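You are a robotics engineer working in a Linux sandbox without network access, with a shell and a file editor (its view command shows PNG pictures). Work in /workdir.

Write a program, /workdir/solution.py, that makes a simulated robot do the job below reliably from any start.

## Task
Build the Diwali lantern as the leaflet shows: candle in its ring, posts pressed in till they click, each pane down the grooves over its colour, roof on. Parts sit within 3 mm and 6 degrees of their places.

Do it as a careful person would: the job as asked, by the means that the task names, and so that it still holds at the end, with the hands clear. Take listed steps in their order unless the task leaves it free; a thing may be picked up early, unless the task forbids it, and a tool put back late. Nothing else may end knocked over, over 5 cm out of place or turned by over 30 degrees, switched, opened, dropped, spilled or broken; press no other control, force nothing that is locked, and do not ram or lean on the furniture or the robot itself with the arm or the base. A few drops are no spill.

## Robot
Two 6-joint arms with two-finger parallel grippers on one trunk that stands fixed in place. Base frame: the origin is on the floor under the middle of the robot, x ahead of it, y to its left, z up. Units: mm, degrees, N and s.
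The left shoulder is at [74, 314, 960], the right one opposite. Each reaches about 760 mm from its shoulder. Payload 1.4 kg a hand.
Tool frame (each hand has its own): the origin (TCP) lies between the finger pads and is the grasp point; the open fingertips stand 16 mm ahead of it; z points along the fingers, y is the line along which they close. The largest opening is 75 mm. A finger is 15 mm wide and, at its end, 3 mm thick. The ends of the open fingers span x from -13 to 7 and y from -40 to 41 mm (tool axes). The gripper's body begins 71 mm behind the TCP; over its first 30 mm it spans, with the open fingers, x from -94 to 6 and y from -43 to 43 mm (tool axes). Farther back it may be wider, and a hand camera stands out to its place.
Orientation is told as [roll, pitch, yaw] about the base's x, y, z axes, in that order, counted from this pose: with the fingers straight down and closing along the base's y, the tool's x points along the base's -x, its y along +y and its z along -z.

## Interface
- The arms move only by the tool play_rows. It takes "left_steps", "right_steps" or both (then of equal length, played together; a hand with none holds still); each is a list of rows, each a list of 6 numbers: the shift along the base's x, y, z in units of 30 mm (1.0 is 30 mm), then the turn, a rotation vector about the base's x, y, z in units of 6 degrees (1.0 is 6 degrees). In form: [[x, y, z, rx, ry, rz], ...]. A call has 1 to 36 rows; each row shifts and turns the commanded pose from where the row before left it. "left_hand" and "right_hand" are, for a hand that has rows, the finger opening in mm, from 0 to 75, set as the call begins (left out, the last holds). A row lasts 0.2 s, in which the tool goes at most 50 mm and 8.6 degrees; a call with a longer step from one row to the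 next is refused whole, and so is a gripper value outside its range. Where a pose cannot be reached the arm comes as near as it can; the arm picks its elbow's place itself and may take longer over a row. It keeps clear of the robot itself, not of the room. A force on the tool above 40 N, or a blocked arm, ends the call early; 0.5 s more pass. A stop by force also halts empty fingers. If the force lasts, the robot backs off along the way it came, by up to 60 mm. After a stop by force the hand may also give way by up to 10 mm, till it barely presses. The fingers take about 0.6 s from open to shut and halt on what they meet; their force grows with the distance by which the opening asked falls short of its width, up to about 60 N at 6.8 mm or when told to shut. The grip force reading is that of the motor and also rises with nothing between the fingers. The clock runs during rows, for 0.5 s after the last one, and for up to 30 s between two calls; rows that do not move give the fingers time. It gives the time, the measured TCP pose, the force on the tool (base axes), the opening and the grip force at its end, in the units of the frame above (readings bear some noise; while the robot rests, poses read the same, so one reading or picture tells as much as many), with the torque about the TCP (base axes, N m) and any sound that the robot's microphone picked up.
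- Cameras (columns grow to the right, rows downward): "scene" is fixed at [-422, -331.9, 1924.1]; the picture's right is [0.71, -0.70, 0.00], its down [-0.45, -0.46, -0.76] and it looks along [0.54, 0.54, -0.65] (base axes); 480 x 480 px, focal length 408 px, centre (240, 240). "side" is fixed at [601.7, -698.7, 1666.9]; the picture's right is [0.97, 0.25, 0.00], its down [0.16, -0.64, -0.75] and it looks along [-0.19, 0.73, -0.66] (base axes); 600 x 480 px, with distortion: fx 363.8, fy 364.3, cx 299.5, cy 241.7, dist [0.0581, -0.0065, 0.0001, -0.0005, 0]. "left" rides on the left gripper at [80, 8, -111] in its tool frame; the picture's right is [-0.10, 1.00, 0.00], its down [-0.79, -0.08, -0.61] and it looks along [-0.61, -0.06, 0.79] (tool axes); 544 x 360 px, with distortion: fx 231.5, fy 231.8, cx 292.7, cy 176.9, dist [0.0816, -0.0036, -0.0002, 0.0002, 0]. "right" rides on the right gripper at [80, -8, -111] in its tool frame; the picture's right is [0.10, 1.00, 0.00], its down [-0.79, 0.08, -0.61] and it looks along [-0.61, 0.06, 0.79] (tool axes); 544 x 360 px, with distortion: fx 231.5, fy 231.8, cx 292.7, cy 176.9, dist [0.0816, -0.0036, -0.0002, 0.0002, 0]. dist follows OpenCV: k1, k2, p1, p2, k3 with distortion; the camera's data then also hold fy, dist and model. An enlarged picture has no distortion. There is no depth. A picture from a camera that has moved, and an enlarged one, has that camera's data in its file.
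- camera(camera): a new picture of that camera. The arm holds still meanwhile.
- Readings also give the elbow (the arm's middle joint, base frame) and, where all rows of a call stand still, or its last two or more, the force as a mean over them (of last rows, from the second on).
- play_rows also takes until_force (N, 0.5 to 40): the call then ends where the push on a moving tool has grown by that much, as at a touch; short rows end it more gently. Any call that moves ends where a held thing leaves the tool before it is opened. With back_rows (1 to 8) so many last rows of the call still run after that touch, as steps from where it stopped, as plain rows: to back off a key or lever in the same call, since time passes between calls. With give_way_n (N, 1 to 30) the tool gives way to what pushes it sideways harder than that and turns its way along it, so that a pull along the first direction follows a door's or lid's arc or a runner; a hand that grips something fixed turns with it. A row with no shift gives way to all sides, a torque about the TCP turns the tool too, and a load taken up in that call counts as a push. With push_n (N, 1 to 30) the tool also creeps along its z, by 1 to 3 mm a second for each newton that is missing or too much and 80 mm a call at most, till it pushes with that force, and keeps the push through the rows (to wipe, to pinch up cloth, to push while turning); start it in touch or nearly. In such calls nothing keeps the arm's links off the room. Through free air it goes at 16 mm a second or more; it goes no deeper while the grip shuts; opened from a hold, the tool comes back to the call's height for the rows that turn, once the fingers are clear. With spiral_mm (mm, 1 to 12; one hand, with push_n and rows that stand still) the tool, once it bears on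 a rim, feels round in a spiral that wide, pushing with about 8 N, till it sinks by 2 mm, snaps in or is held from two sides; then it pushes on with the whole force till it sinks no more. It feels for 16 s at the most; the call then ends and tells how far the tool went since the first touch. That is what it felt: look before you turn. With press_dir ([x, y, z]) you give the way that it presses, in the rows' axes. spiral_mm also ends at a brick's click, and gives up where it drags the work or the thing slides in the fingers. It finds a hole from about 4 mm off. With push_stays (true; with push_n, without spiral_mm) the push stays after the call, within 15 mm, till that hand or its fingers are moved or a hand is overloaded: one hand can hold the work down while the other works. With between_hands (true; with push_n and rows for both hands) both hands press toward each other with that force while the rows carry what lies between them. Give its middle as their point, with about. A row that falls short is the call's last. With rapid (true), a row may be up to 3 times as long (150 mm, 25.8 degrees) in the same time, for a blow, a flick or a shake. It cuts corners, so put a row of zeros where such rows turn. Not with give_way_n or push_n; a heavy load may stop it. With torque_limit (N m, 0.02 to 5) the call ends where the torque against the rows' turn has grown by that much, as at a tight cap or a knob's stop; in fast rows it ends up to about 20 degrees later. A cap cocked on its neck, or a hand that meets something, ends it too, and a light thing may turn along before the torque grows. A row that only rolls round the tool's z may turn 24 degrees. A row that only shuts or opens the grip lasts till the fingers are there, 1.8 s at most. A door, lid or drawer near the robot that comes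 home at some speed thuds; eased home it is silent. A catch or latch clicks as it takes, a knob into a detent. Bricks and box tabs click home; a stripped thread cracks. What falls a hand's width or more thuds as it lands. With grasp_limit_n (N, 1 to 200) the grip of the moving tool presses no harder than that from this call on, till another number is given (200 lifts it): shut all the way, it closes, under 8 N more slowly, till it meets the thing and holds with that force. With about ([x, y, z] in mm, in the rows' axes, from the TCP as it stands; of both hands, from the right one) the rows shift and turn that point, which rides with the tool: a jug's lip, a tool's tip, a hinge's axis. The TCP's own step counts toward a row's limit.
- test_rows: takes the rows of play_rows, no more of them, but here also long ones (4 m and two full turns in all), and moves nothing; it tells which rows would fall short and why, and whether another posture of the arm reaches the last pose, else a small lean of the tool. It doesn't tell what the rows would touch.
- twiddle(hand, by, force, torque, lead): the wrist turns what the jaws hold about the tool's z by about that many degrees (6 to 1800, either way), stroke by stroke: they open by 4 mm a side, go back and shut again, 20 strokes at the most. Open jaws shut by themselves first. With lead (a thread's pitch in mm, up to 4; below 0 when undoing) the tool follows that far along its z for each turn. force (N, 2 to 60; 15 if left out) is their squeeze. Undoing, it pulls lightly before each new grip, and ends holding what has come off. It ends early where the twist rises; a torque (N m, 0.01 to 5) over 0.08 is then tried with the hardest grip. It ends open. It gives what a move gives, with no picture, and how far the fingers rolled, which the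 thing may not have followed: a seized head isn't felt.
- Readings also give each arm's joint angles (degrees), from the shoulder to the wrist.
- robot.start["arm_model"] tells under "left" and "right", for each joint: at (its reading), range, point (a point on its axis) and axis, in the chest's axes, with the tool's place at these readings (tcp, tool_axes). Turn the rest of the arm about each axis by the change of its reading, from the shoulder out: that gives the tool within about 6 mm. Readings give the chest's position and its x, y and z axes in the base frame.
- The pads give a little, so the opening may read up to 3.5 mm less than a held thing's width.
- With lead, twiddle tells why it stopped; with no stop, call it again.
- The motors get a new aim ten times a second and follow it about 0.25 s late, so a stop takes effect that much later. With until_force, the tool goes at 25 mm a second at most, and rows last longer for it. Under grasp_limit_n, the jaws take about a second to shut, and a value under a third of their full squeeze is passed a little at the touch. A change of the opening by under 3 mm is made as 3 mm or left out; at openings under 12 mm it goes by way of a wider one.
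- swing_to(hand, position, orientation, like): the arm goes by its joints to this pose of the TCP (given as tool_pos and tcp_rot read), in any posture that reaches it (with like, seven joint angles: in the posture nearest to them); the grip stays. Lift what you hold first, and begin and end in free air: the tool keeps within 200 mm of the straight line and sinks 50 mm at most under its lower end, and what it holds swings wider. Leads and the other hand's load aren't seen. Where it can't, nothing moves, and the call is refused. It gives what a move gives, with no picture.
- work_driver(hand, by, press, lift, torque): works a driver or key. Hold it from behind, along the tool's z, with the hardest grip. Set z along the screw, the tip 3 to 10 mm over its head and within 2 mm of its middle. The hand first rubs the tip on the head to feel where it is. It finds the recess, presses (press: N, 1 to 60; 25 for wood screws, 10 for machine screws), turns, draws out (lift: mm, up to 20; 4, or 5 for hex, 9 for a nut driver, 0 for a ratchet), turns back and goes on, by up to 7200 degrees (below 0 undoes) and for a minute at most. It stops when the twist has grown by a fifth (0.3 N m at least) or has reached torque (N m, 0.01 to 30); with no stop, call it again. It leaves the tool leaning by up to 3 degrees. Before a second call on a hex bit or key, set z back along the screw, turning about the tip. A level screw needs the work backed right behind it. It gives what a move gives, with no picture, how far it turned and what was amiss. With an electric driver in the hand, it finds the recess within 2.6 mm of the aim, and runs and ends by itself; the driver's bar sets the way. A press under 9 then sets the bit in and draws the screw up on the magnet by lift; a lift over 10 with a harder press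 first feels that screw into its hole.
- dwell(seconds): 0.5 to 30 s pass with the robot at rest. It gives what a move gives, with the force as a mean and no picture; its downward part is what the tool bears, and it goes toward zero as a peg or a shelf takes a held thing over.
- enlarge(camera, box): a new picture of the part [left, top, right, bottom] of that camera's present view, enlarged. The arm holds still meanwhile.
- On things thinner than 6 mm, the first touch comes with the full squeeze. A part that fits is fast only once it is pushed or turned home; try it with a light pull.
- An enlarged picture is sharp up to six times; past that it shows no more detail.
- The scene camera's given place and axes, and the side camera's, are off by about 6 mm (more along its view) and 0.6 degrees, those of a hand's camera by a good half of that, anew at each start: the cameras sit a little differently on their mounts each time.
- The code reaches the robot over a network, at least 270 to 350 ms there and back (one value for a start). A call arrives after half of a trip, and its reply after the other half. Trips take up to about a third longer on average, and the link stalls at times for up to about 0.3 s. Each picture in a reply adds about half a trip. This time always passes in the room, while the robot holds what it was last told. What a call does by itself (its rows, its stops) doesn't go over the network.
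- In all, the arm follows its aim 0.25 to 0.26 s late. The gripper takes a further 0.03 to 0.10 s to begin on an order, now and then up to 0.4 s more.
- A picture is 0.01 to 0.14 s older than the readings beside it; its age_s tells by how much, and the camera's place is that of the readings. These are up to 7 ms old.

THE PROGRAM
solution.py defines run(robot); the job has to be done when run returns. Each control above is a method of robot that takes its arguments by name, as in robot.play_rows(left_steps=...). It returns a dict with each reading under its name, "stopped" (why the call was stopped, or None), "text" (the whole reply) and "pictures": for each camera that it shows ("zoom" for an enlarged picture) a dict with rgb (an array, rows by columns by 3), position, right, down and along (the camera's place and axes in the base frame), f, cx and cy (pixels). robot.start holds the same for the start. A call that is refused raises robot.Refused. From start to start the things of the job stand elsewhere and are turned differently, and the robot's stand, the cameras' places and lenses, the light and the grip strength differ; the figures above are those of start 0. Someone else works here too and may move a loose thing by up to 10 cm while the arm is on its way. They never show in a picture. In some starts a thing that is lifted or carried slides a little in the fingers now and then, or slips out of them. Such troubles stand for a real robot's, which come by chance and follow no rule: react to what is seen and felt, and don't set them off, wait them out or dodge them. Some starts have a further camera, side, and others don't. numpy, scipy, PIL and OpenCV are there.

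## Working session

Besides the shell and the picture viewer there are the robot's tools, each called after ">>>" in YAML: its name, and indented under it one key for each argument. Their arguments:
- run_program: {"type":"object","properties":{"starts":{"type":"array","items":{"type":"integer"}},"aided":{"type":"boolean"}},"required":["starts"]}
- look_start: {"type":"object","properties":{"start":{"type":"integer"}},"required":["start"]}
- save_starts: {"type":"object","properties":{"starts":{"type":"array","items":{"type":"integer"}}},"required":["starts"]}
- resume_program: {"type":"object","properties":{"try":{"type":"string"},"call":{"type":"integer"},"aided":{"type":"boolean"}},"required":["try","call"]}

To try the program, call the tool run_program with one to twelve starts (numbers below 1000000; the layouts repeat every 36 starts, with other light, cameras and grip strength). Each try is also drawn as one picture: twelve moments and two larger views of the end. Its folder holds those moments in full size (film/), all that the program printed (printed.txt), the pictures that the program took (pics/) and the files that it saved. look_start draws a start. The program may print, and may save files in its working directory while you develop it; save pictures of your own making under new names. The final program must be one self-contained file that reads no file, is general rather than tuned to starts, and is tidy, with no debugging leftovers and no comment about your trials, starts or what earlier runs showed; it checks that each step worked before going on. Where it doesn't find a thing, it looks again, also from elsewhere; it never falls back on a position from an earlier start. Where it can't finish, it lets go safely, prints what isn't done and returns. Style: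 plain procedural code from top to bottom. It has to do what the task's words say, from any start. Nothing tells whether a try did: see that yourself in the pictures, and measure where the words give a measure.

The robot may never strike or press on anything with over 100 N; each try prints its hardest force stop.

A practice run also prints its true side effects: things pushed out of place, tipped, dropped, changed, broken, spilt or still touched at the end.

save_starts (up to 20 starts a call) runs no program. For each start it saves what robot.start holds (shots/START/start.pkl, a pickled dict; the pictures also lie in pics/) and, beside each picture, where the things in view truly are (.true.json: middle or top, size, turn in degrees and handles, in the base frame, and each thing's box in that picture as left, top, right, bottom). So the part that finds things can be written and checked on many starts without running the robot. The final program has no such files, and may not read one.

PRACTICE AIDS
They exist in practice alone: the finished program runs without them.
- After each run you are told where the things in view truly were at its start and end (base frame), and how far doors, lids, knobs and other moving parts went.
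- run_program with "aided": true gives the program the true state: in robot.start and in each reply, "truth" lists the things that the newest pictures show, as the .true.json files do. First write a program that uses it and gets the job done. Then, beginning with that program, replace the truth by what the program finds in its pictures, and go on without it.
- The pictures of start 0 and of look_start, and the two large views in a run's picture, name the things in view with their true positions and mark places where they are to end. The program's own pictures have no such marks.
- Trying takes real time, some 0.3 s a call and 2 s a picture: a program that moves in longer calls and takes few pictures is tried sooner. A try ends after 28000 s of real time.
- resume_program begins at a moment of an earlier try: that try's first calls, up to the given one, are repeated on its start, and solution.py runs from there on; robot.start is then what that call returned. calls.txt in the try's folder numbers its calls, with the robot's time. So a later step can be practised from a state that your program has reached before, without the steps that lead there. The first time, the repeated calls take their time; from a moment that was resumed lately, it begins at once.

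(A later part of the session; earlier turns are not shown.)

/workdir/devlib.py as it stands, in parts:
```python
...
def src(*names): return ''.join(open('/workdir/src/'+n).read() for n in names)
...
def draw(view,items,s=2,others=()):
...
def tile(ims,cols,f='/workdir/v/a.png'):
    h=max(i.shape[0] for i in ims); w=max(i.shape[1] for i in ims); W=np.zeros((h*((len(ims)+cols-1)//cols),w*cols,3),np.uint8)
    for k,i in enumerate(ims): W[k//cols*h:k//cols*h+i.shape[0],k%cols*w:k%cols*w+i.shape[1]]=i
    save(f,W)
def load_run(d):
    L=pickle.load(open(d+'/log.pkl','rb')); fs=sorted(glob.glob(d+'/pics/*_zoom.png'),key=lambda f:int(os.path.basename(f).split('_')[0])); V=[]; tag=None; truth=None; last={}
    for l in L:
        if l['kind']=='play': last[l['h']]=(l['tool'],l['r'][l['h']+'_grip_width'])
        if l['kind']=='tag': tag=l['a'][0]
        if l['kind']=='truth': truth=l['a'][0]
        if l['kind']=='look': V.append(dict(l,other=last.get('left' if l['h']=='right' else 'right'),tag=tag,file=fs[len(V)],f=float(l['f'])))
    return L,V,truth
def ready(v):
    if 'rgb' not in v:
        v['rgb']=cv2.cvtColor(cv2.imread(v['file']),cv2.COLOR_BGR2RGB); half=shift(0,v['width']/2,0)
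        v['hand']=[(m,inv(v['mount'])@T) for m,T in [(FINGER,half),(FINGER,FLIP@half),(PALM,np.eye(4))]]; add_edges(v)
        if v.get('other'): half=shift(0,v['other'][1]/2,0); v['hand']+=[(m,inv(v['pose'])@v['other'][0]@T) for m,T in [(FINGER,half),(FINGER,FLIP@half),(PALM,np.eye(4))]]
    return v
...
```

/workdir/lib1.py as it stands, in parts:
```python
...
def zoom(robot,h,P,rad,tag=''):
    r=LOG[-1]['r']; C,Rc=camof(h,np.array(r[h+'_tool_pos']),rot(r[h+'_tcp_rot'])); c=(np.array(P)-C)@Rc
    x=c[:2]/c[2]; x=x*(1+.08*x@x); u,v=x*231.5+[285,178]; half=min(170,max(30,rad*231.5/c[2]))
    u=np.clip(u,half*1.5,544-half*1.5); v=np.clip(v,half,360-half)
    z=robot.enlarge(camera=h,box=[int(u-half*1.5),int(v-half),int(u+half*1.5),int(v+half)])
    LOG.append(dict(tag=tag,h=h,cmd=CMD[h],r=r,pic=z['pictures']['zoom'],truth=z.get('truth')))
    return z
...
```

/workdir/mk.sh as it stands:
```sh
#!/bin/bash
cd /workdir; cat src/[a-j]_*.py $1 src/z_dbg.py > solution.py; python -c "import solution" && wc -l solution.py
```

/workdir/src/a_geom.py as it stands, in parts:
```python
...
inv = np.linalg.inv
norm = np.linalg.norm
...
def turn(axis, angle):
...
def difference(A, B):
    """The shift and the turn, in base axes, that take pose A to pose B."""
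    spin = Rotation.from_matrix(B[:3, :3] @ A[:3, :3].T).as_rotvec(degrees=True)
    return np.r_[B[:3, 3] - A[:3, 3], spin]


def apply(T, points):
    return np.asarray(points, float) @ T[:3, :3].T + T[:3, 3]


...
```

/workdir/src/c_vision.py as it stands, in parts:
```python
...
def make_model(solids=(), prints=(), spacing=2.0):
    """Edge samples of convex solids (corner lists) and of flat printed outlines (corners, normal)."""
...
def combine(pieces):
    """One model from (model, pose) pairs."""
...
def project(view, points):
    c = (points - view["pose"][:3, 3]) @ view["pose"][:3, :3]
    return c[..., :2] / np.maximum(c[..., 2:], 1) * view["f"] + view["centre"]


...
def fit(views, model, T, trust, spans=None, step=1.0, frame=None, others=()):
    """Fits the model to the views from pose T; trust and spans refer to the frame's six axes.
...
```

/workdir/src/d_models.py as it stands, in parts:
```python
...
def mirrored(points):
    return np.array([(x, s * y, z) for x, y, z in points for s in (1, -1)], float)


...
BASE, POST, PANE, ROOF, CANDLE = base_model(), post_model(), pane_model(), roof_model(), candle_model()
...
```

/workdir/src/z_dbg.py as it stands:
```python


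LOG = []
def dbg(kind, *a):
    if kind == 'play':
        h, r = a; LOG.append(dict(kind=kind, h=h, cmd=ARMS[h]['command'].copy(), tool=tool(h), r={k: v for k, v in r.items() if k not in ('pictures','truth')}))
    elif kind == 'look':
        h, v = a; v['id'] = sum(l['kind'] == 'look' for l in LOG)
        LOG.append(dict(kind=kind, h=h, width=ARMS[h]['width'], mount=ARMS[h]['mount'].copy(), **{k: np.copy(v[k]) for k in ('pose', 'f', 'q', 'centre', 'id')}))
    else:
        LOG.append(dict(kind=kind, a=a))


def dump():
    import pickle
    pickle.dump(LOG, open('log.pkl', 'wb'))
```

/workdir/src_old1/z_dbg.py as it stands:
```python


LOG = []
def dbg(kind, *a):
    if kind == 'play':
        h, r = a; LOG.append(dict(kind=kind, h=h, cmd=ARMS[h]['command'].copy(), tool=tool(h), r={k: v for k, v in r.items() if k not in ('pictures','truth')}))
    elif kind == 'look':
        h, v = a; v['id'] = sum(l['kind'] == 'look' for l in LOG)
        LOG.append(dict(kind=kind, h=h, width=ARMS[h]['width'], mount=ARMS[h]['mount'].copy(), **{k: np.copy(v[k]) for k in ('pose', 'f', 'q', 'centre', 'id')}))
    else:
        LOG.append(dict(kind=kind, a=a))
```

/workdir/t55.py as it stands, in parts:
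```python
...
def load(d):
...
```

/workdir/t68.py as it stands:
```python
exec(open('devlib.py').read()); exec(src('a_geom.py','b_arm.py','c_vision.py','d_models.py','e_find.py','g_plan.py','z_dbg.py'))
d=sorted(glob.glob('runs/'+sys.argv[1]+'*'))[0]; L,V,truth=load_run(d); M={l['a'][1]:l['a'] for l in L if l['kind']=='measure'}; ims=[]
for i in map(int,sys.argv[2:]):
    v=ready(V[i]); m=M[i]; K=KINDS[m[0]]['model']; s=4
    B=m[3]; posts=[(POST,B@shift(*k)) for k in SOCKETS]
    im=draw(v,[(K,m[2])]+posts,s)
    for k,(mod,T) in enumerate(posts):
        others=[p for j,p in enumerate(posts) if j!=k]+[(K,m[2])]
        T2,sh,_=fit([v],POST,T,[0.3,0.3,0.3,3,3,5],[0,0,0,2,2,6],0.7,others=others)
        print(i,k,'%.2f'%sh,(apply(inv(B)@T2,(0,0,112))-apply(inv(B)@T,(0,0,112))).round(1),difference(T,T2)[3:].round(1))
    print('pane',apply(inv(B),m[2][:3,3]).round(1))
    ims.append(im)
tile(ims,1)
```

```bash
cd /workdir; python show.py 026_start1 entry,fused,land,play,look 560 640 | cut -c1-260 | tail -60; cat probe_pics.py; sed -n 600,612p runs/026_start1/calls.txt | cut -c1-200
```

```text
602 play left t982 [ 304.1  260.2 1028.7] F [ 1.1 -0.3  0.1] w 75.0 None []
603 play right t984 [441.5  99.7 990.4] F [-2.4 -3.  -1.4] w 56.0 None []
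604 play right t985 [ 442.4  100.3 1002.3] F [ 1.2  0.2 -0.7] w 56.0 None []
605 play left t986 [ 302.2  260.2 1026.6] F [ 0.  -0.1  0.9] w 75.0 None []
606 play right t988 [ 439.8  100.7 1000.5] F [1.1 0.3 0.6] w 56.0 None []
607 look right 257
608 play right t991 [438.5 100.3 983.7] F [1.5 0.6 1. ] w 56.0 None []
608 land right 8 True [-0.2  0.9  1.7  0.   0.   0.1] [ 0.1  0.2 -0.8  0.6  0.1  0. ] [-0.2 -0.1  0.6 -1.   0.6 -0.7] [1 1 0 0 1 1] [ 48.7  40.1 -35.7  48.9  -3.2   3.6] [ 0.   0.   2.7 -2.2  0.   0. ]
609 look right 258
610 look left 259
610 fused pane [ -0.7   1.4 122.8  -0.1  -0.7  -0.4] [0.4 0.2 0.4 0.3 0.5 0.6]
611 play right t995 [441.1 101.  981.5] F [1.  1.  0.5] w 56.0 None []
611 land right 8 True [ 1.1  1.  -0.4 -0.1 -0.1 -0. ] [ 0.   0.6 -0.9  0.4 -0.2 -0. ] [-0.2 -0.2  0.8 -1.2  0.6 -0.7] [1 1 0 0 1 1] [ 48.5  41.4 -38.2  50.7  -2.7   3.1] [ 0.   0.   2.9 -2.3  0.   0. ]
612 look right 260
613 look left 261
613 fused pane [  0.7   0.1 120.9  -0.1   0.2  -0.1] [0.4 0.2 0.4 0.3 0.4 0.6]
614 play right t998 [439.  100.2 969.4] F [1.2 1.7 3.5] w 56.0 None []
614 entry pane 9.72 [ -0.6   0.6 108.7   0.2  -0.4  -0.2]
615 play right t1000 [441.2  98.4 988.6] F [-2.6 -1.9 -2. ] w 56.0 None []
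616 play right t1003 [439.6  97.6 982.7] F [-0.2  0.   0.3] w 56.0 None []
616 land right 8 True [ 0.7 -1.5  0.6  0.1 -0.1  0. ] [-0.2 -0.5  0.7 -0.5  0.1 -0.2] [-0.2 -0.6  1.3 -1.5  0.7 -0.7] [1 1 0 0 1 1] [ 48.6  40.1 -35.7  48.9  -2.9   3. ] [ 0.   0.   2.7 -2.2  0.   0. ]
617 look right 262
618 look left 263
618 fused pane [ -1.2  -2.  122.5  -0.   -0.6  -0.5] [0.4 0.2 0.4 0.3 0.5 0.6]
619 play right t1007 [439.3 100.3 981.2] F [0.9 0.2 0.3] w 56.0 None []
619 land right 8 True [-0.3  0.1 -0.1 -0.2 -0.1  0.1] [ 0.1 -0.   0.1 -0.  -0.1 -0.2] [-0.1 -0.3  0.8 -1.1  0.6 -0.6] [1 1 0 0 1 1] [ 48.5  40.9 -37.1  49.8  -2.4   2.6] [ 0.   0.   2.8 -2.2  0.   0. ]
620 look right 264
621 look left 265
621 fused pane [ -0.6   0.2 120.6  -0.3  -0.2   0.4] [0.4 0.2 0.4 0.3 0.4 0.6]
622 play right t1010 [438.2 100.3 971.1] F [0.8 1.6 4.1] w 56.0 None []
622 entry pane 11.54 [ -1.2   0.5 110.5   0.7  -0.8   0.2]
623 play right t1012 [439.3 100.8 987.2] F [-2.2 -2.4 -1.8] w 56.0 None []
624 play right t1014 [438.3  99.8 980.3] F [-2.7 -3.6 -3. ] w 56.0 None []
624 land right 8 True [-0.4  0.4 -1.8  0.   0.2 -0.2] [ 0.1  0.1  0.2 -0.2 -0.   0.3] [-0.2 -0.3  0.8 -1.1  0.7 -0.5] [1 1 0 0 1 1] [ 48.6  40.2 -35.9  49.   -2.6   2.8] [ 0.   0.   2.7 -2.2  0.   0. ]
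625 look right 266
626 look left 267
626 fused pane [ -1.5   1.1 119.8  -0.   -0.4  -0.1] [0.4 0.2 0.4 0.3 0.4 0.6]
627 play right t1019 [439.8 100.1 984.6] F [0.4 1.  1.3] w 56.0 None []
627 land right 8 True [-0.1  0.1  3.1  0.2  0.1  0. ] [-0.1  0.1 -0.8  0.7  0.2  0.1] [-0.2 -0.3  0.9 -1.2  0.8 -0.7] [1 1 0 0 1 1] [ 48.5  41.2 -37.7  50.3  -2.5   2.9] [ 0.   0.   2.8 -2.2  0.   0. ]
628 look right 268
629 look left 269
629 fused pane [ -0.9   0.9 124.1   0.2   0.1   0.2] [0.4 0.2 0.4 0.3 0.4 0.6]
630 play right t1023 [440.6  98.  981.9] F [ 1.   0.6 -0.1] w 56.0 None []
630 land right 8 True [ 1.  -1.6  0.4 -0.1 -0.1  0. ] [-0.2 -0.2  0.2 -0.1  0.1 -0.2] [-0.2 -0.3  1.  -1.3  0.6 -0.7] [1 1 0 0 1 1] [ 48.5  40.9 -37.1  49.9  -2.6   3. ] [ 0.   0.   2.8 -2.2  0.   0. ]
631 look right 270
632 look left 271
632 fused pane [ -1.3  -2.1 121.4   0.1  -0.3   0.1] [0.4 0.2 0.4 0.3 0.5 0.7]
633 play right t1027 [440.  102.  984.4] F [1.1 0.9 0.7] w 56.0 None []
633 land right 8 True [ 0.   1.5  3.  -0.  -0.   0.1] [ 0.1  0.6 -1.7  1.1  0.  -0.1] [-0.1 -0.2  0.8 -1.2  0.6 -0.6] [1 1 0 0 1 1] [ 48.6  41.6 -38.4  50.8  -2.8   3. ] [ 0.   0.   2.9 -2.3  0.   0. ]
634 look right 272
635 look left 273
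635 fused pane [  0.8   1.4 123.5  -0.1   0.1   0. ] [0.4 0.2 0.4 0.3 0.5 0.6]
636 play right t1032 [439.4 100.8 979.7] F [ 0.3 -0.5 -0.2] w 56.0 None []
636 land right 8 True [-0.1  1.1 -2.2 -0.2  0.1 -0.2] [ 0.2  0.4 -0.2  0.  -0.3  0.2] [-0.1 -0.5  1.3 -1.5  0.6 -0.5] [1 1 0 0 1 1] [ 48.5  41.2 -37.8  50.5  -2.6   2.9] [ 0.   0.   2.8 -2.3  0.   0. ]
637 look right 274
638 look left 275
638 fused pane [ -1.1   1.1 119.2  -0.1   0.2  -0.3] [0.4 0.2 0.4 0.3 0.5 0.6]
639 play right t1036 [439.6  99.6 980.8] F [-3.1 -2.9 -1.7] w 56.0 None []
639 land right 8 True [-0.5 -0.3 -0.7  0.2  0.   0.1] [-0.1 -0.4  1.  -0.7  0.2 -0. ] [-0.2 -0.8  1.7 -1.8  0.8 -0.7] [1 1 0 0 1 1] [ 48.5  41.4 -38.   50.5  -2.5   2.8] [ 0.   0.   2.8 -2.3  0.   0. ]
640 look right 276
import numpy as np
from PIL import Image
def run(robot):
    for cam in ('scene','side','left','right'):
        try:
            r=robot.camera(camera=cam)
        except Exception as e:
            print(cam,e); continue
        print(cam,[(t.get('name'),t.get('middle')) for t in r.get('truth',[]) if 'post' in t.get('name','') or 'candle' in t.get('name','')])
600 978.8 s play_rows
601 980.6 s play_rows
602 982.0 s play_rows
603 983.9 s play_rows
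604 985.3 s play_rows
605 986.4 s play_rows
606 987.8 s play_rows
607 988.1 s enlarge
608 990.9 s play_rows
609 991.2 s enlarge
610 991.7 s enlarge
611 995.2 s play_rows
612 995.5 s enlarge
```

```bash
cd /workdir; cat > probe_zoom.py <<'E'
import numpy as np
def run(robot):
    for cam,box in (('right',[130,60,420,252]),('left',[200,110,400,242])):
        robot.camera(camera=cam)
        robot.enlarge(camera=cam,box=box)
E
python - <<'E'
import pickle,numpy as np
L=pickle.load(open('/workdir/runs/026_start1/log.pkl','rb'))
for l in L:
    if l['kind']=='look' and l['id'] in (260,261,264,265):
        k=231.5/l['f']; c=l['centre']; print(l['id'],l['f'],[292.7-c[0]*k,176.9-c[1]*k,292.7+(544-c[0])*k,176.9+(360-c[1])*k])
E
```

```text
260 398.3 [np.float64(139.374114988702), np.float64(7.5905598794878415), np.float64(455.5578960582475), np.float64(216.82982676374593)]
261 518.9 [np.float64(128.61115821931006), np.float64(13.748043939101933), np.float64(371.3091732511081), np.float64(174.35702447485065)]
264 398.3 [np.float64(139.374114988702), np.float64(7.5905598794878415), np.float64(455.5578960582475), np.float64(216.82982676374593)]
265 518.6 [np.float64(130.39109139992286), np.float64(14.18933667566526), np.float64(373.22950250674893), np.float64(174.89122637871193)]
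```

```bash
cd /workdir; cat > solution.py <<'E'
import numpy as np
def run(robot):
    for cam,box in (('right',[139,8,456,217]),('left',[129,14,371,174]),('left',[225,100,325,166]),('right',[230,50,360,136])):
        robot.enlarge(camera=cam,box=box)
E
```

```text
(no output)
```

>>> resume_program:
  try: "026_start1"
  call: 622

```text
start 1: the program ran to its end; ended at 1012 s after 4 calls; force stops 0; side effects: kandil pane yellow is still touched; picture: runs/027_start1/film.png
truly, at the start (base frame, mm): lantern base middle [494.0, 148.0, 764.0], turned 93.0 degrees; battery candle middle [393.0, 400.0, 784.0], turned 145.0 degrees; pink lantern pane middle [346.0, -86.0, 807.0], turned -90.0 degrees; yellow lantern pane middle [446.0, -86.0, 807.0], turned -90.0 degrees; green lantern pane middle [496.0, -86.0, 807.0], turned -90.0 degrees; pink lantern pane middle [546.0, -86.0, 807.0], turned -90.0 degrees; yellow lantern pane middle [596.0, -86.0, 807.0], turned -90.0 degrees; green lantern pane middle [396.0, -86.0, 807.0], turned -90.0 degrees; lantern roof middle [501.0, -252.0, 790.0], turned 30.0 degrees; lantern post middle [401.0, 249.0, 818.0], turned -90.0 degrees; lantern post middle [471.0, 249.0, 818.0], turned -90.0 degrees; lantern post middle [541.0, 249.0, 818.0], turned -90.0 degrees; lantern post middle [401.0, 309.0, 818.0], turned -90.0 degrees; lantern post middle [471.0, 309.0, 818.0], turned -90.0 degrees; lantern post middle [541.0, 309.0, 818.0], turned -90.0 degrees; teacloth middle [495.0, 583.0, 768.0], its own corners [[462.0, 568.0, 745.0], [531.0, 512.0, 746.0], [575.0, 652.0, 746.0], [405.0, 635.0, 746.0]], 29% lying open
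truly, at the end (base frame, mm): lantern base middle [383.0, 69.0, 764.0], turned 102.0 degrees; battery candle middle [383.0, 69.0, 798.0], turned 96.0 degrees; pink lantern pane middle [326.0, 88.0, 821.0], turned -108.0 degrees; yellow lantern pane middle [338.0, 28.0, 821.0], turned -48.0 degrees; green lantern pane middle [371.0, 128.0, 821.0], turned 12.0 degrees; pink lantern pane middle [441.0, 49.0, 821.0], turned -108.0 degrees; yellow lantern pane middle [427.0, 110.0, 930.0], turned -45.0 degrees; green lantern pane middle [396.0, 9.0, 821.0], turned 13.0 degrees; lantern roof middle [501.0, -252.0, 790.0], turned 30.0 degrees; lantern post middle [452.0, 84.0, 818.0], turned -78.0 degrees; lantern post middle [405.0, 135.0, 818.0], turned -78.0 degrees; lantern post middle [336.0, 121.0, 818.0], turned -78.0 degrees; lantern post middle [430.0, 17.0, 818.0], turned -78.0 degrees; lantern post middle [362.0, 2.0, 818.0], turned -78.0 degrees; lantern post middle [315.0, 54.0, 818.0], turned -78.0 degrees; cream parts board middle [471.0, 79.0, 759.0], turned -90.0 degrees
```

```bash
cd /workdir; ./mk.sh; ls runs/027_start1/pics; python - <<'E'
import cv2,glob,numpy as np
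fs=sorted(glob.glob('/workdir/runs/027_start1/pics/*zoom.png'))
ims=[cv2.resize(cv2.imread(f),None,fx=1.5,fy=1.5,interpolation=cv2.INTER_CUBIC) for f in fs[-4:]]
cv2.imwrite('/workdir/v/a.png',np.vstack([np.hstack(ims[:2]),np.hstack(ims[2:])]))
E
```

```text
1503 solution.py
680_zoom.json
680_zoom.png
681_zoom.json
681_zoom.png
682_zoom.json
682_zoom.png
683_zoom.json
683_zoom.png
```

View /workdir/v/a.png

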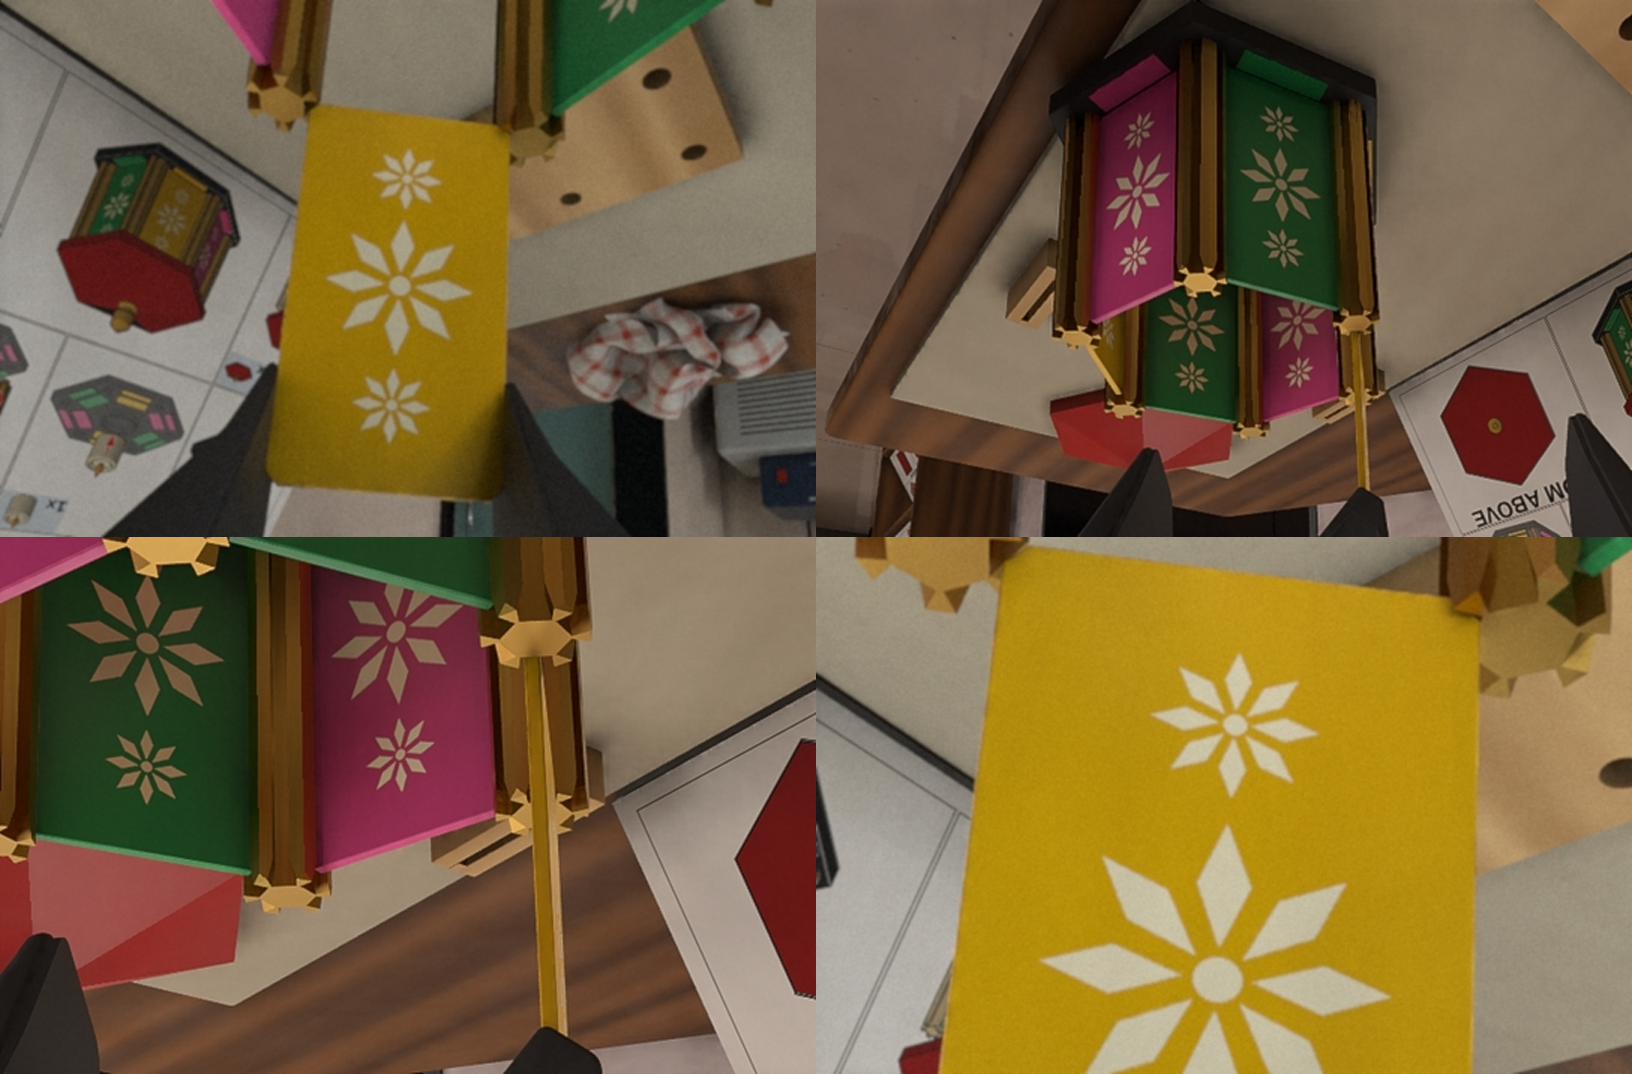

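```bash
cd /workdir; python t68.py 026_start1 264 >/dev/null; python - <<'E'
import cv2
im=cv2.imread('/workdir/v/a.png'); print(im.shape); cv2.imwrite('/workdir/v/b.png',cv2.resize(im[:560,500:1700],None,fx=1.4,fy=1.4,interpolation=cv2.INTER_CUBIC))
E
python show.py 026_start1 measure,frame,held 619 621 | cut -c1-260
```

```text
(1432, 2176, 3)
621 held pane 264 P(443.7 103.8 889.0 y40.7 l0.3) P(443.8 103.8 888.9 y40.8 l0.4) 0.67
621 frame 264 P(397.8 64.5 768.4 y40.6 l0.0) P(397.9 64.0 768.8 y40.9 l0.1) 0.65
621 frame 265 P(397.8 64.5 768.4 y40.6 l0.0) P(396.9 64.4 764.9 y41.0 l0.6) 0.60
621 measure pane 264 P(443.8 103.8 888.9 y40.8 l0.4) P(397.9 64.0 768.8 y40.9 l0.1) [ -0.    0.2 120.2  -0.3   0.2  -0.1] [0.6 0.2 0.6 0.3 0.7 0.9]
621 measure pane 265 P(442.7 103.2 888.3 y40.9 l0.3) P(397.9 64.0 768.8 y40.9 l0.1) [ -1.3   0.5 119.6  -0.3   0.1  -0.1] [0.7 2.8 1.8 1.  0.6 1. ]
```

View /workdir/v/b.png

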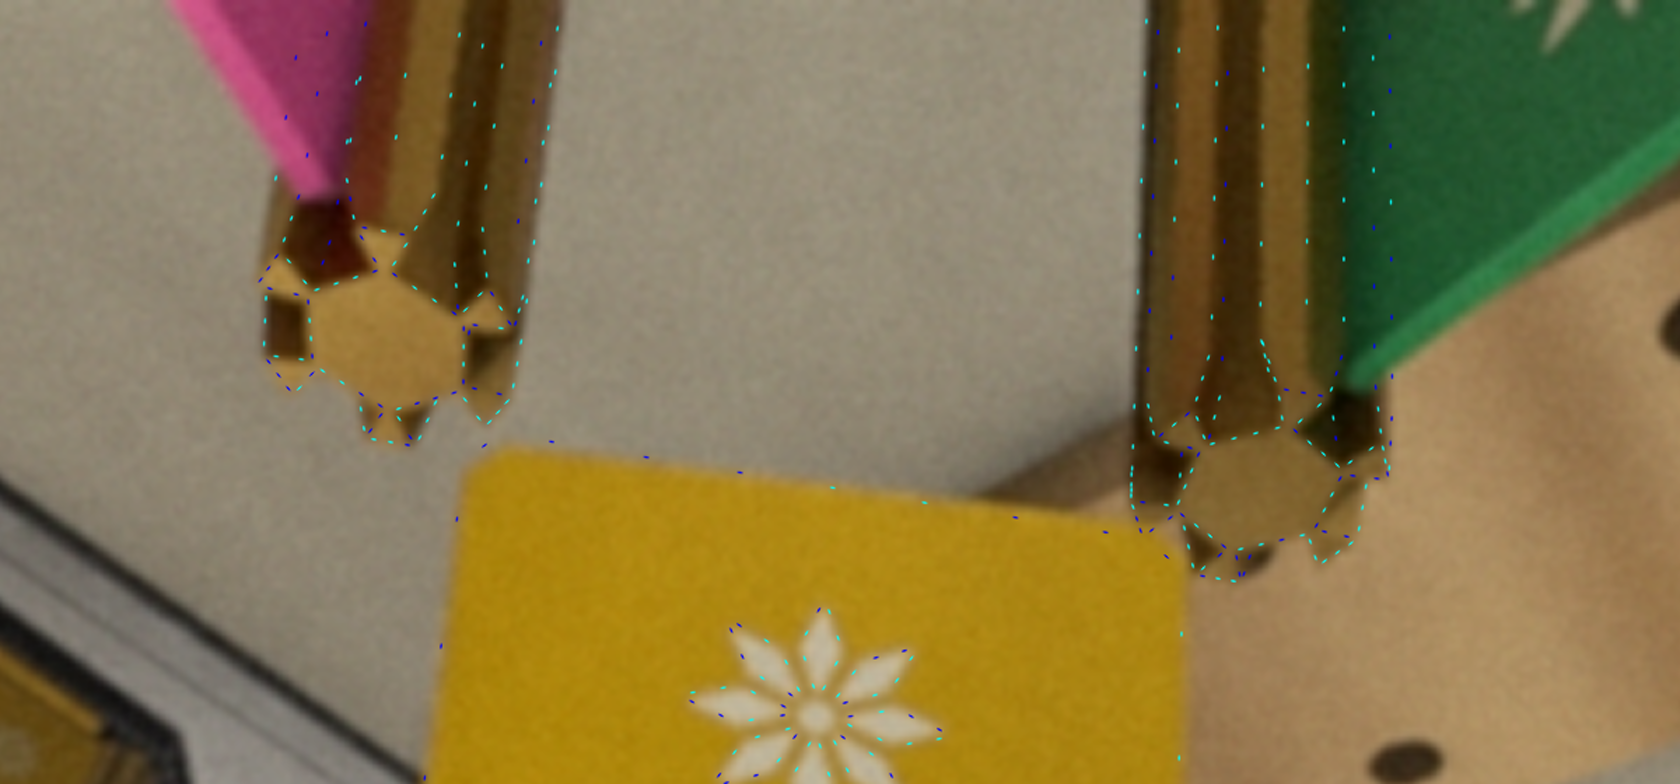

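```bash
cd /workdir; cat > t69.py <<'E'
exec(open('devlib.py').read()); exec(src('a_geom.py','b_arm.py','c_vision.py','d_models.py','e_find.py','g_plan.py','z_dbg.py'))
np.set_printoptions(precision=2,suppress=True,linewidth=220)
def pane2(sp,sp2=4):
    sheet = mirrored([(x, y, z) for x in (-1.7, 1.7) for y, z in ((25.4, 0), (28.1, 2.7), (28.1, 104.3), (25.4, 107))])
    petal = np.array([(0, 0.133, 0), (0, 0.575, 0.154), (0, 1, 0), (0, 0.575, -0.154)])
    flowers = [(apply(turn("x", 45 * k), petal) * size + (1.7 * face, 0, z), (face, 0, 0))
               for size, z in ((10.5, 20.75), (20.27, 53.15), (10.5, 85.55)) for k in range(8) for face in (1, -1)]
    return combine([(make_model([sheet],(),sp),np.eye(4)),(make_model((),flowers,sp2),np.eye(4))])
P2=pane2(0.9,6)
print(len(PANE['samples']),len(P2['samples']))
for r in sys.argv[1:]:
  for d in sorted(glob.glob('runs/'+r+'*')):
    L,V,truth=load_run(d); H=[l['a'] for l in L if l['kind']=='held' and l['a'][0]=='pane']
    for h in H[::5]:
        v=ready(dict(V[h[1]])); T=h[3]; out=[]
        for a in (-3,0,3):
            T2,s,_=fit([v],PANE,T@turn('z',a),[3,3,3,2,2,2],None,0.6); out+=[difference(np.eye(4),inv(T)@T2)[5],s]
        o2=[]
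        for st in (0.6,1.5):
            T3,s3,sp=fit([v],P2,T,[3,3,3,2,2,3],None,st); o2+=[difference(np.eye(4),inv(T)@T3)[5],s3]
        print(d[5:],h[1],'%.2f'%h[4],np.array(out),'dense',np.array(o2),difference(np.eye(4),inv(T)@T3)[:5],'%.2f'%sp[5,5]**.5)
E
python t69.py 026_start1 026_start2 026_start5 026_start9
```

```text
528 596
026_start1 99 0.92 [-0.35  0.94 -0.    0.93  0.3   0.92] dense [0.29 0.88 0.28 0.88] [-0.33  0.07  0.13  0.06  0.12] 0.36
026_start1 108 0.91 [-0.53  0.9   0.01  0.9   0.48  0.92] dense [ 0.35  0.82 -0.11  0.84] [-0.01 -0.04 -0.31 -0.08  0.52] 0.43
026_start1 117 0.59 [-2.05  0.65  0.04  0.6   2.39  0.62] dense [ 0.14  0.66 -1.41  0.7 ] [ 0.58 -0.36 -0.33 -0.43  0.04] 0.31
026_start1 123 0.65 [-0.88  0.63  0.01  0.64  3.8   0.63] dense [-0.27  0.62 -0.13  0.62] [ 1.24 -0.07 -1.42 -0.3   0.73] 0.49
026_start1 127 0.62 [-0.83  0.63  0.16  0.59  2.56  0.61] dense [0.31 0.64 1.44 0.64] [ 1.    0.63 -0.93  0.21  0.43] 0.52
026_start1 135 0.92 [-0.97  0.92  0.01  0.92  0.96  0.91] dense [-0.06  0.88 -0.06  0.88] [ 0.3  -0.   -0.19 -0.02  0.14] 0.47
026_start1 145 0.92 [-0.71  0.93  0.01  0.92  0.68  0.93] dense [-0.05  0.93 -0.05  0.93] [ 0.11 -0.01 -0.13 -0.02  0.33] 0.51
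026_start1 156 0.68 [-1.38  0.69 -0.04  0.68  2.52  0.67] dense [1.63 0.71 1.63 0.71] [ 0.69 -0.02 -0.3  -0.2   0.4 ] 0.37
026_start1 165 0.68 [-1.13  0.65  0.02  0.68  3.03  0.65] dense [2.94 0.72 2.94 0.73] [ 0.97  0.27 -0.59 -0.02  0.75] 0.42
026_start1 175 0.68 [-1.23  0.66 -0.04  0.67  2.7   0.66] dense [2.55 0.71 2.56 0.69] [ 0.86  0.12 -0.52 -0.12  0.76] 0.44
026_start1 185 0.67 [-1.25  0.63 -0.    0.66  2.84  0.64] dense [2.59 0.72 2.59 0.72] [ 0.94  0.1  -0.52 -0.13  0.63] 0.48
026_start1 194 0.69 [-1.2   0.64  0.04  0.7   2.79  0.67] dense [2.47 0.73 2.46 0.73] [ 0.95  0.13 -0.48 -0.09  0.59] 0.45
026_start1 204 0.69 [-1.18  0.67 -0.01  0.68  2.64  0.66] dense [2.34 0.71 2.34 0.7 ] [ 0.99  0.12 -0.58 -0.16  0.76] 0.43
026_start1 214 0.69 [-1.21  0.66 -0.01  0.68  2.64  0.66] dense [2.42 0.71 2.43 0.72] [ 0.94  0.12 -0.81 -0.19  1.22] 0.42
026_start1 224 0.70 [-1.02  0.65  0.    0.7   2.71  0.65] dense [2.34 0.7  2.33 0.7 ] [ 0.92  0.16 -0.48 -0.08  0.63] 0.54
026_start1 233 0.71 [-1.13  0.68  0.01  0.71  3.64  0.77] dense [2.23 0.72 2.23 0.72] [ 0.97  0.16 -0.49 -0.09  0.64] 0.43
026_start1 243 0.67 [-1.26  0.65 -0.06  0.68  2.94  0.66] dense [2.7 0.7 2.7 0.7] [ 0.91  0.3  -0.68 -0.03  0.98] 0.47
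026_start1 253 0.66 [-1.14  0.66 -0.01  0.66  2.94  0.65] dense [2.54 0.72 2.55 0.72] [ 1.01  0.16 -0.55 -0.1   0.65] 0.45
026_start1 262 0.66 [-1.26  0.65 -0.03  0.66  2.87  0.62] dense [2.64 0.72 2.64 0.73] [ 1.11  0.24 -0.63 -0.11  0.75] 0.43
026_start1 272 0.68 [-1.19  0.65 -0.02  0.67  2.84  0.67] dense [2.54 0.73 2.54 0.73] [ 0.71  0.08 -0.51 -0.14  0.81] 0.43
026_start1 282 0.67 [-1.17  0.64  0.05  0.67  2.86  0.67] dense [2.42 0.73 2.41 0.73] [ 0.86  0.06 -0.42 -0.15  0.57] 0.44
026_start1 291 0.65 [-1.49  0.6   0.02  0.65  2.93  0.65] dense [2.34 0.71 2.35 0.72] [ 1.19  0.23 -0.47 -0.06  0.48] 0.41
026_start1 301 0.67 [-1.31  0.65  0.04  0.67  2.87  0.67] dense [2.55 0.73 2.55 0.73] [ 0.92  0.1  -0.64 -0.13  0.91] 0.44
026_start1 310 0.66 [-1.27  0.63 -0.04  0.67  2.83  0.66] dense [2.65 0.73 2.65 0.74] [ 1.    0.21 -0.49 -0.07  0.56] 0.42
026_start1 320 0.70 [-1.32  0.65  0.03  0.68  2.7   0.67] dense [2.5  0.73 2.5  0.73] [ 0.87  0.14 -0.64 -0.12  0.96] 0.44
026_start2 95 0.89 [-0.13  0.89 -0.01  0.9   0.11  0.89] dense [-0.06  0.86 -0.05  0.86] [ 0.09 -0.02  0.04 -0.02 -0.09] 0.21
026_start2 104 0.93 [-0.15  0.92  0.    0.93  0.15  0.93] dense [0.15 0.87 0.14 0.87] [-0.    0.04  0.03  0.04 -0.04] 0.25
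026_start2 113 0.87 [-0.24  0.87  0.    0.87  0.22  0.88] dense [-0.01  0.86  0.02  0.86] [ 0.04  0.04 -0.11  0.04  0.06] 0.32
026_start2 125 0.96 [-0.14  0.96  0.    0.96  0.13  0.96] dense [-0.02  0.93 -0.03  0.93] [ 0.09  0.03 -0.    0.03 -0.13] 0.22
026_start2 133 0.88 [-0.25  0.89  0.    0.88  0.23  0.91] dense [-0.    0.88 -0.01  0.88] [ 0.24  0.11 -0.2   0.1  -0.01] 0.30
026_start2 143 0.85 [-0.24  0.84 -0.    0.85  0.22  0.85] dense [-0.06  0.83 -0.06  0.83] [ 0.17 -0.02 -0.09 -0.02 -0.11] 0.31
026_start2 153 0.84 [-0.41  0.83 -0.01  0.84  2.26  0.82] dense [0.98 0.85 0.89 0.84] [ 0.73  0.18 -0.58  0.03  0.13] 0.35
026_start5 93 0.93 [-0.4   0.94  0.01  0.93  0.4   0.93] dense [-0.25  0.9  -0.14  0.9 ] [-0.26  0.01  0.1   0.03  0.01] 0.38
026_start5 102 0.94 [-0.29  0.94 -0.01  0.94  0.23  0.95] dense [-0.13  0.86 -0.12  0.86] [-0.19  0.02  0.06  0.02  0.12] 0.29
026_start5 111 0.91 [-0.68  0.9   0.    0.91  0.69  0.9 ] dense [-0.26  0.87 -0.29  0.87] [ 0.38 -0.06 -0.03 -0.06 -0.22] 0.34
026_start5 121 0.95 [-0.4   0.95  0.    0.95  0.34  0.95] dense [-0.06  0.98 -0.06  0.98] [-0.14 -0.02  0.07 -0.01  0.01] 0.37
026_start5 132 0.95 [-0.54  0.94  0.01  0.95  0.43  0.95] dense [-0.07  0.88 -0.07  0.89] [-0.15  0.01  0.08  0.02 -0.11] 0.33
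026_start5 143 0.94 [-0.29  0.93  0.    0.94  0.34  0.92] dense [0.12 0.86 0.11 0.85] [-0.05  0.08 -0.01  0.06  0.08] 0.32
026_start9 96 0.95 [-0.21  0.95 -0.    0.95  0.25  0.95] dense [-0.02  0.94 -0.02  0.94] [-0.07  0.01  0.1   0.01 -0.08] 0.24
026_start9 105 0.94 [-0.18  0.96 -0.    0.94  0.23  0.94] dense [0.03 0.89 0.03 0.89] [-0.05  0.01  0.1   0.02 -0.11] 0.24
026_start9 114 0.89 [-0.31  0.89 -0.    0.89  0.28  0.89] dense [-0.11  0.89 -0.12  0.89] [ 0.11 -0.01 -0.14 -0.02  0.08] 0.33
026_start9 124 0.92 [-0.17  0.91 -0.    0.92  0.15  0.91] dense [0.02 0.87 0.02 0.87] [-0.01  0.03  0.09  0.04 -0.13] 0.29
026_start9 134 0.92 [-0.29  0.91 -0.04  0.92  0.24  0.92] dense [0.02 0.89 0.02 0.89] [-0.1  -0.01  0.11  0.   -0.08] 0.34
026_start9 144 0.89 [-0.3   0.88  0.01  0.9   0.32  0.88] dense [-0.    0.89  0.01  0.89] [ 0.29  0.01 -0.17 -0.01 -0.05] 0.34
```

```bash
cd /workdir; cat > t70.py <<'E'
exec(open('t69.py').read().split("for r in sys.argv")[0])
d=sorted(glob.glob('runs/'+sys.argv[1]+'*'))[0]; L,V,truth=load_run(d); H={l['a'][1]:l['a'] for l in L if l['kind']=='held' and l['a'][0]=='pane'}; ims=[]
for i in map(int,sys.argv[2:]):
    h=H[i]; v=ready(dict(V[i])); T=h[3]
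    for k in range(3):
        T,s3,sp=fit([v],P2,T,[3,3,3,2,2,3],None,1.0); print(difference(np.eye(4),inv(h[3])@T),s3)
    im=draw(v,[(P2,T)],4); uv=project(v,apply(T,P2['samples'][:,:3]))*4; a=np.maximum(uv.min(0)-30,0).astype(int); b=(uv.max(0)+30).astype(int); ims.append(im[a[1]:b[1],a[0]:b[0]])
tile(ims,2)
E
python t70.py 026_start1 264 127
```

```text
528 596
[ 0.91  0.12 -0.52 -0.12  0.7   2.77] 0.7467105263157895
[ 0.92  0.12 -0.54 -0.12  0.74  2.88] 0.7377049180327869
[ 0.93  0.13 -0.55 -0.11  0.75  2.88] 0.7287581699346405
[ 1.05  0.6  -1.01  0.18  0.44  0.91] 0.6428571428571429
[ 0.93  0.59 -0.82  0.22  0.46  1.99] 0.6199376947040498
[ 0.92  0.59 -0.81  0.22  0.46  2.05] 0.6105919003115264
```

View /workdir/v/a.png

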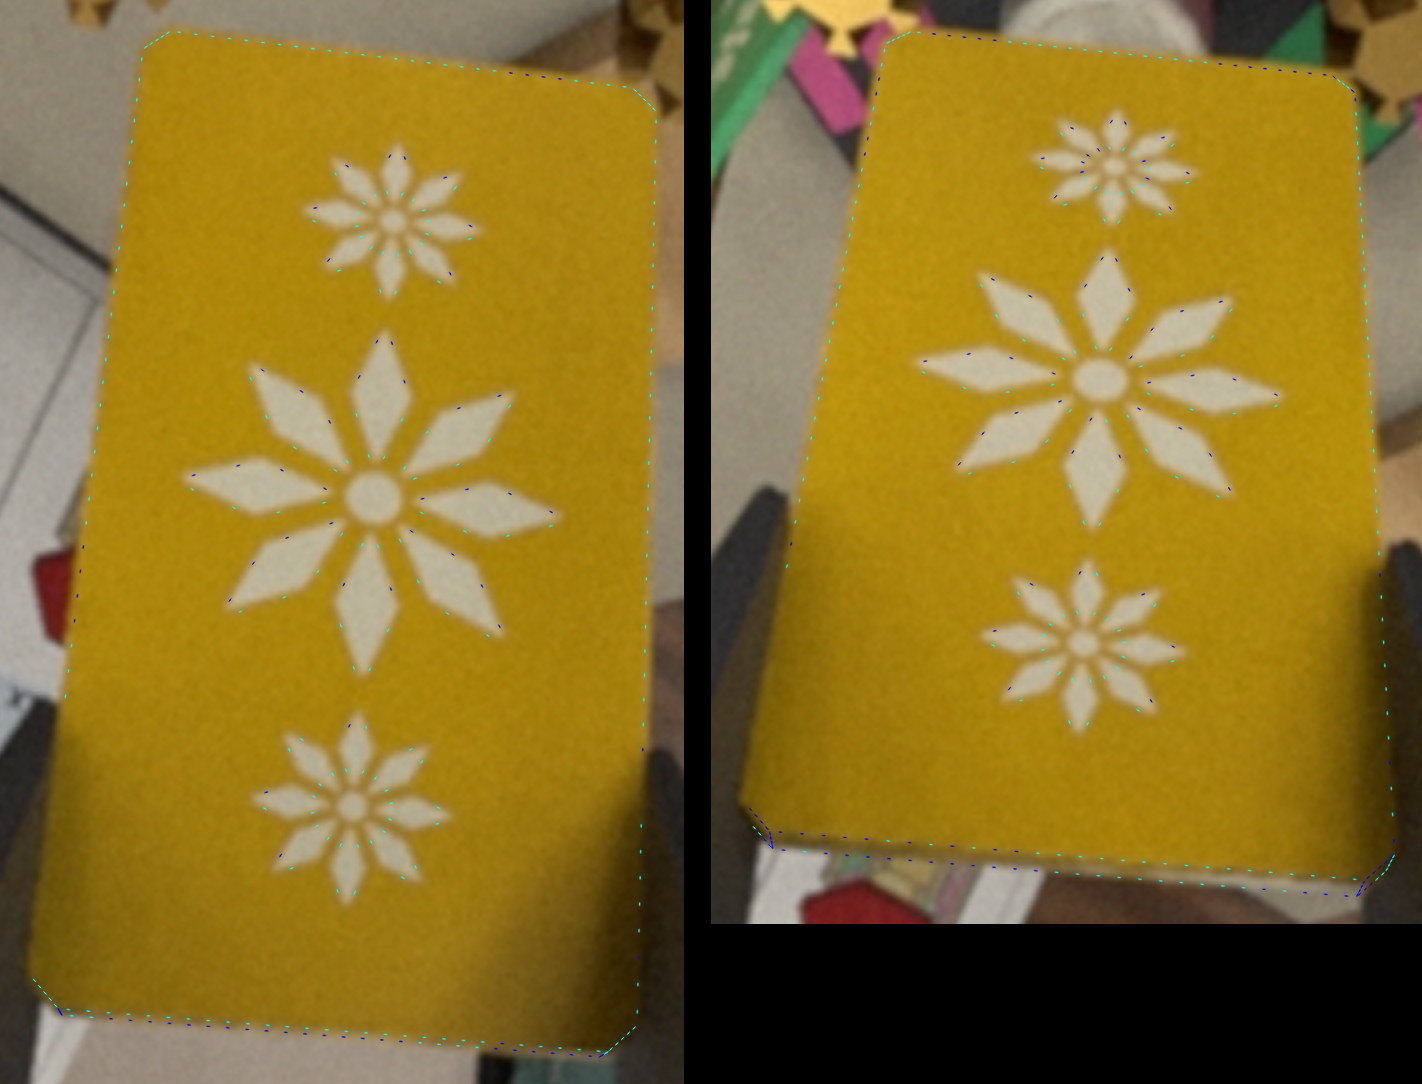

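```bash
cd /workdir; cat > t71.py <<'E'
exec(open('t69.py').read().split("for r in sys.argv")[0])
def mk(mode):
    def add(view):
        rgb=view["rgb"].astype(np.float32); M=np.float32([[0.33, 0.8, 0.4], [0.33, -0.8, 0.4], [0.33, 0, -0.8]])
        if mode=='log':
            o=cv2.GaussianBlur(np.log(rgb+20)@M,(0,0),.9); gx, gy = cv2.Sobel(o, -1, 1, 0) / 8, cv2.Sobel(o, -1, 0, 1) / 8
        else:
            g,s=mode
            if g!=1: rgb=255*(rgb/255)**g
            o=cv2.GaussianBlur(rgb,(0,0),.9); lv=cv2.GaussianBlur(rgb,(0,0),s)+(20 if g==1 else 8)
            gx,gy=[cv2.Sobel(o,-1,*d)/8/lv@M/g for d in((1,0),(0,1))]
        xx, yy, xy = (gx * gx).sum(2), (gy * gy).sum(2), (gx * gy).sum(2)
        power = xx + yy
        view["floor"] = max(3 * np.sqrt(np.percentile(power, 25)), 0.008)
        view["tensor"] = np.dstack([xx, xy, yy])
        scale = cv2.dilate(power, np.ones((5, 5))) + view["floor"] ** 2 * 2
        view["field"] = np.dstack([xx - yy, 2 * xy]) / scale[..., None]
    return add
if __name__=='__main__':
  modes=['log',(1,5),(1.6,5)]
  for d in sorted(glob.glob('runs/026*')):
    L,V,truth=load_run(d)
    for kind,model in (('pane',P2),('post',POST),('candle',CANDLE),('roof',ROOF)):
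        H=[l['a'] for l in L if l['kind']=='held' and l['a'][0]==kind and l['a'][4]>.5]; H=H[::max(1,len(H)//8)]; R=[]
        for h in H:
            v=ready(dict(V[h[1]])); row=[]
            for m in modes:
                mk(m)(v); T,s,sp=fit([v],model,h[3],[3,3,3,2,2,3],None,1.0)
                ray=h[3][:3,3]-v['pose'][:3,3]; row+=[s,(T[:3,3]-h[3][:3,3])@ray/norm(ray)]
            R.append(row)
        if R: print(d[5:],kind,len(R),np.mean(R,0))
E
python t71.py
```

```text
528 596
026_start1 pane 9 [0.75 0.94 0.87 0.46 0.9  0.2 ]
026_start1 post 10 [0.75 0.01 0.74 0.06 0.72 0.12]
026_start1 candle 6 [ 0.74  0.    0.74 -0.    0.74  0.02]
026_start10 candle 9 [ 0.78 -0.    0.78  0.06  0.78  0.12]
026_start12 post 12 [ 0.71 -0.03  0.72  0.07  0.69  0.09]
026_start12 candle 4 [0.73 0.01 0.76 0.01 0.76 0.03]
026_start2 pane 11 [0.87 0.22 0.88 0.12 0.88 0.  ]
026_start2 post 9 [0.76 0.   0.76 0.11 0.74 0.1 ]
026_start2 candle 6 [ 0.77  0.    0.78 -0.    0.78  0.01]
026_start2 roof 5 [ 0.77  0.    0.77 -0.05  0.76 -0.09]
026_start5 pane 10 [ 0.92 -0.03  0.92 -0.11  0.91 -0.25]
026_start5 post 10 [ 0.66 -0.02  0.68  0.02  0.67  0.09]
026_start5 candle 4 [ 0.75 -0.    0.77  0.04  0.77  0.08]
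026_start5 roof 7 [ 0.78 -0.    0.77 -0.01  0.76 -0.03]
026_start9 pane 10 [ 0.91 -0.04  0.91 -0.1   0.9  -0.21]
026_start9 post 11 [ 0.72 -0.    0.72  0.04  0.69  0.02]
026_start9 candle 4 [ 0.75 -0.    0.75  0.02  0.75  0.05]
026_start9 roof 6 [0.81 0.   0.82 0.01 0.82 0.01]
```

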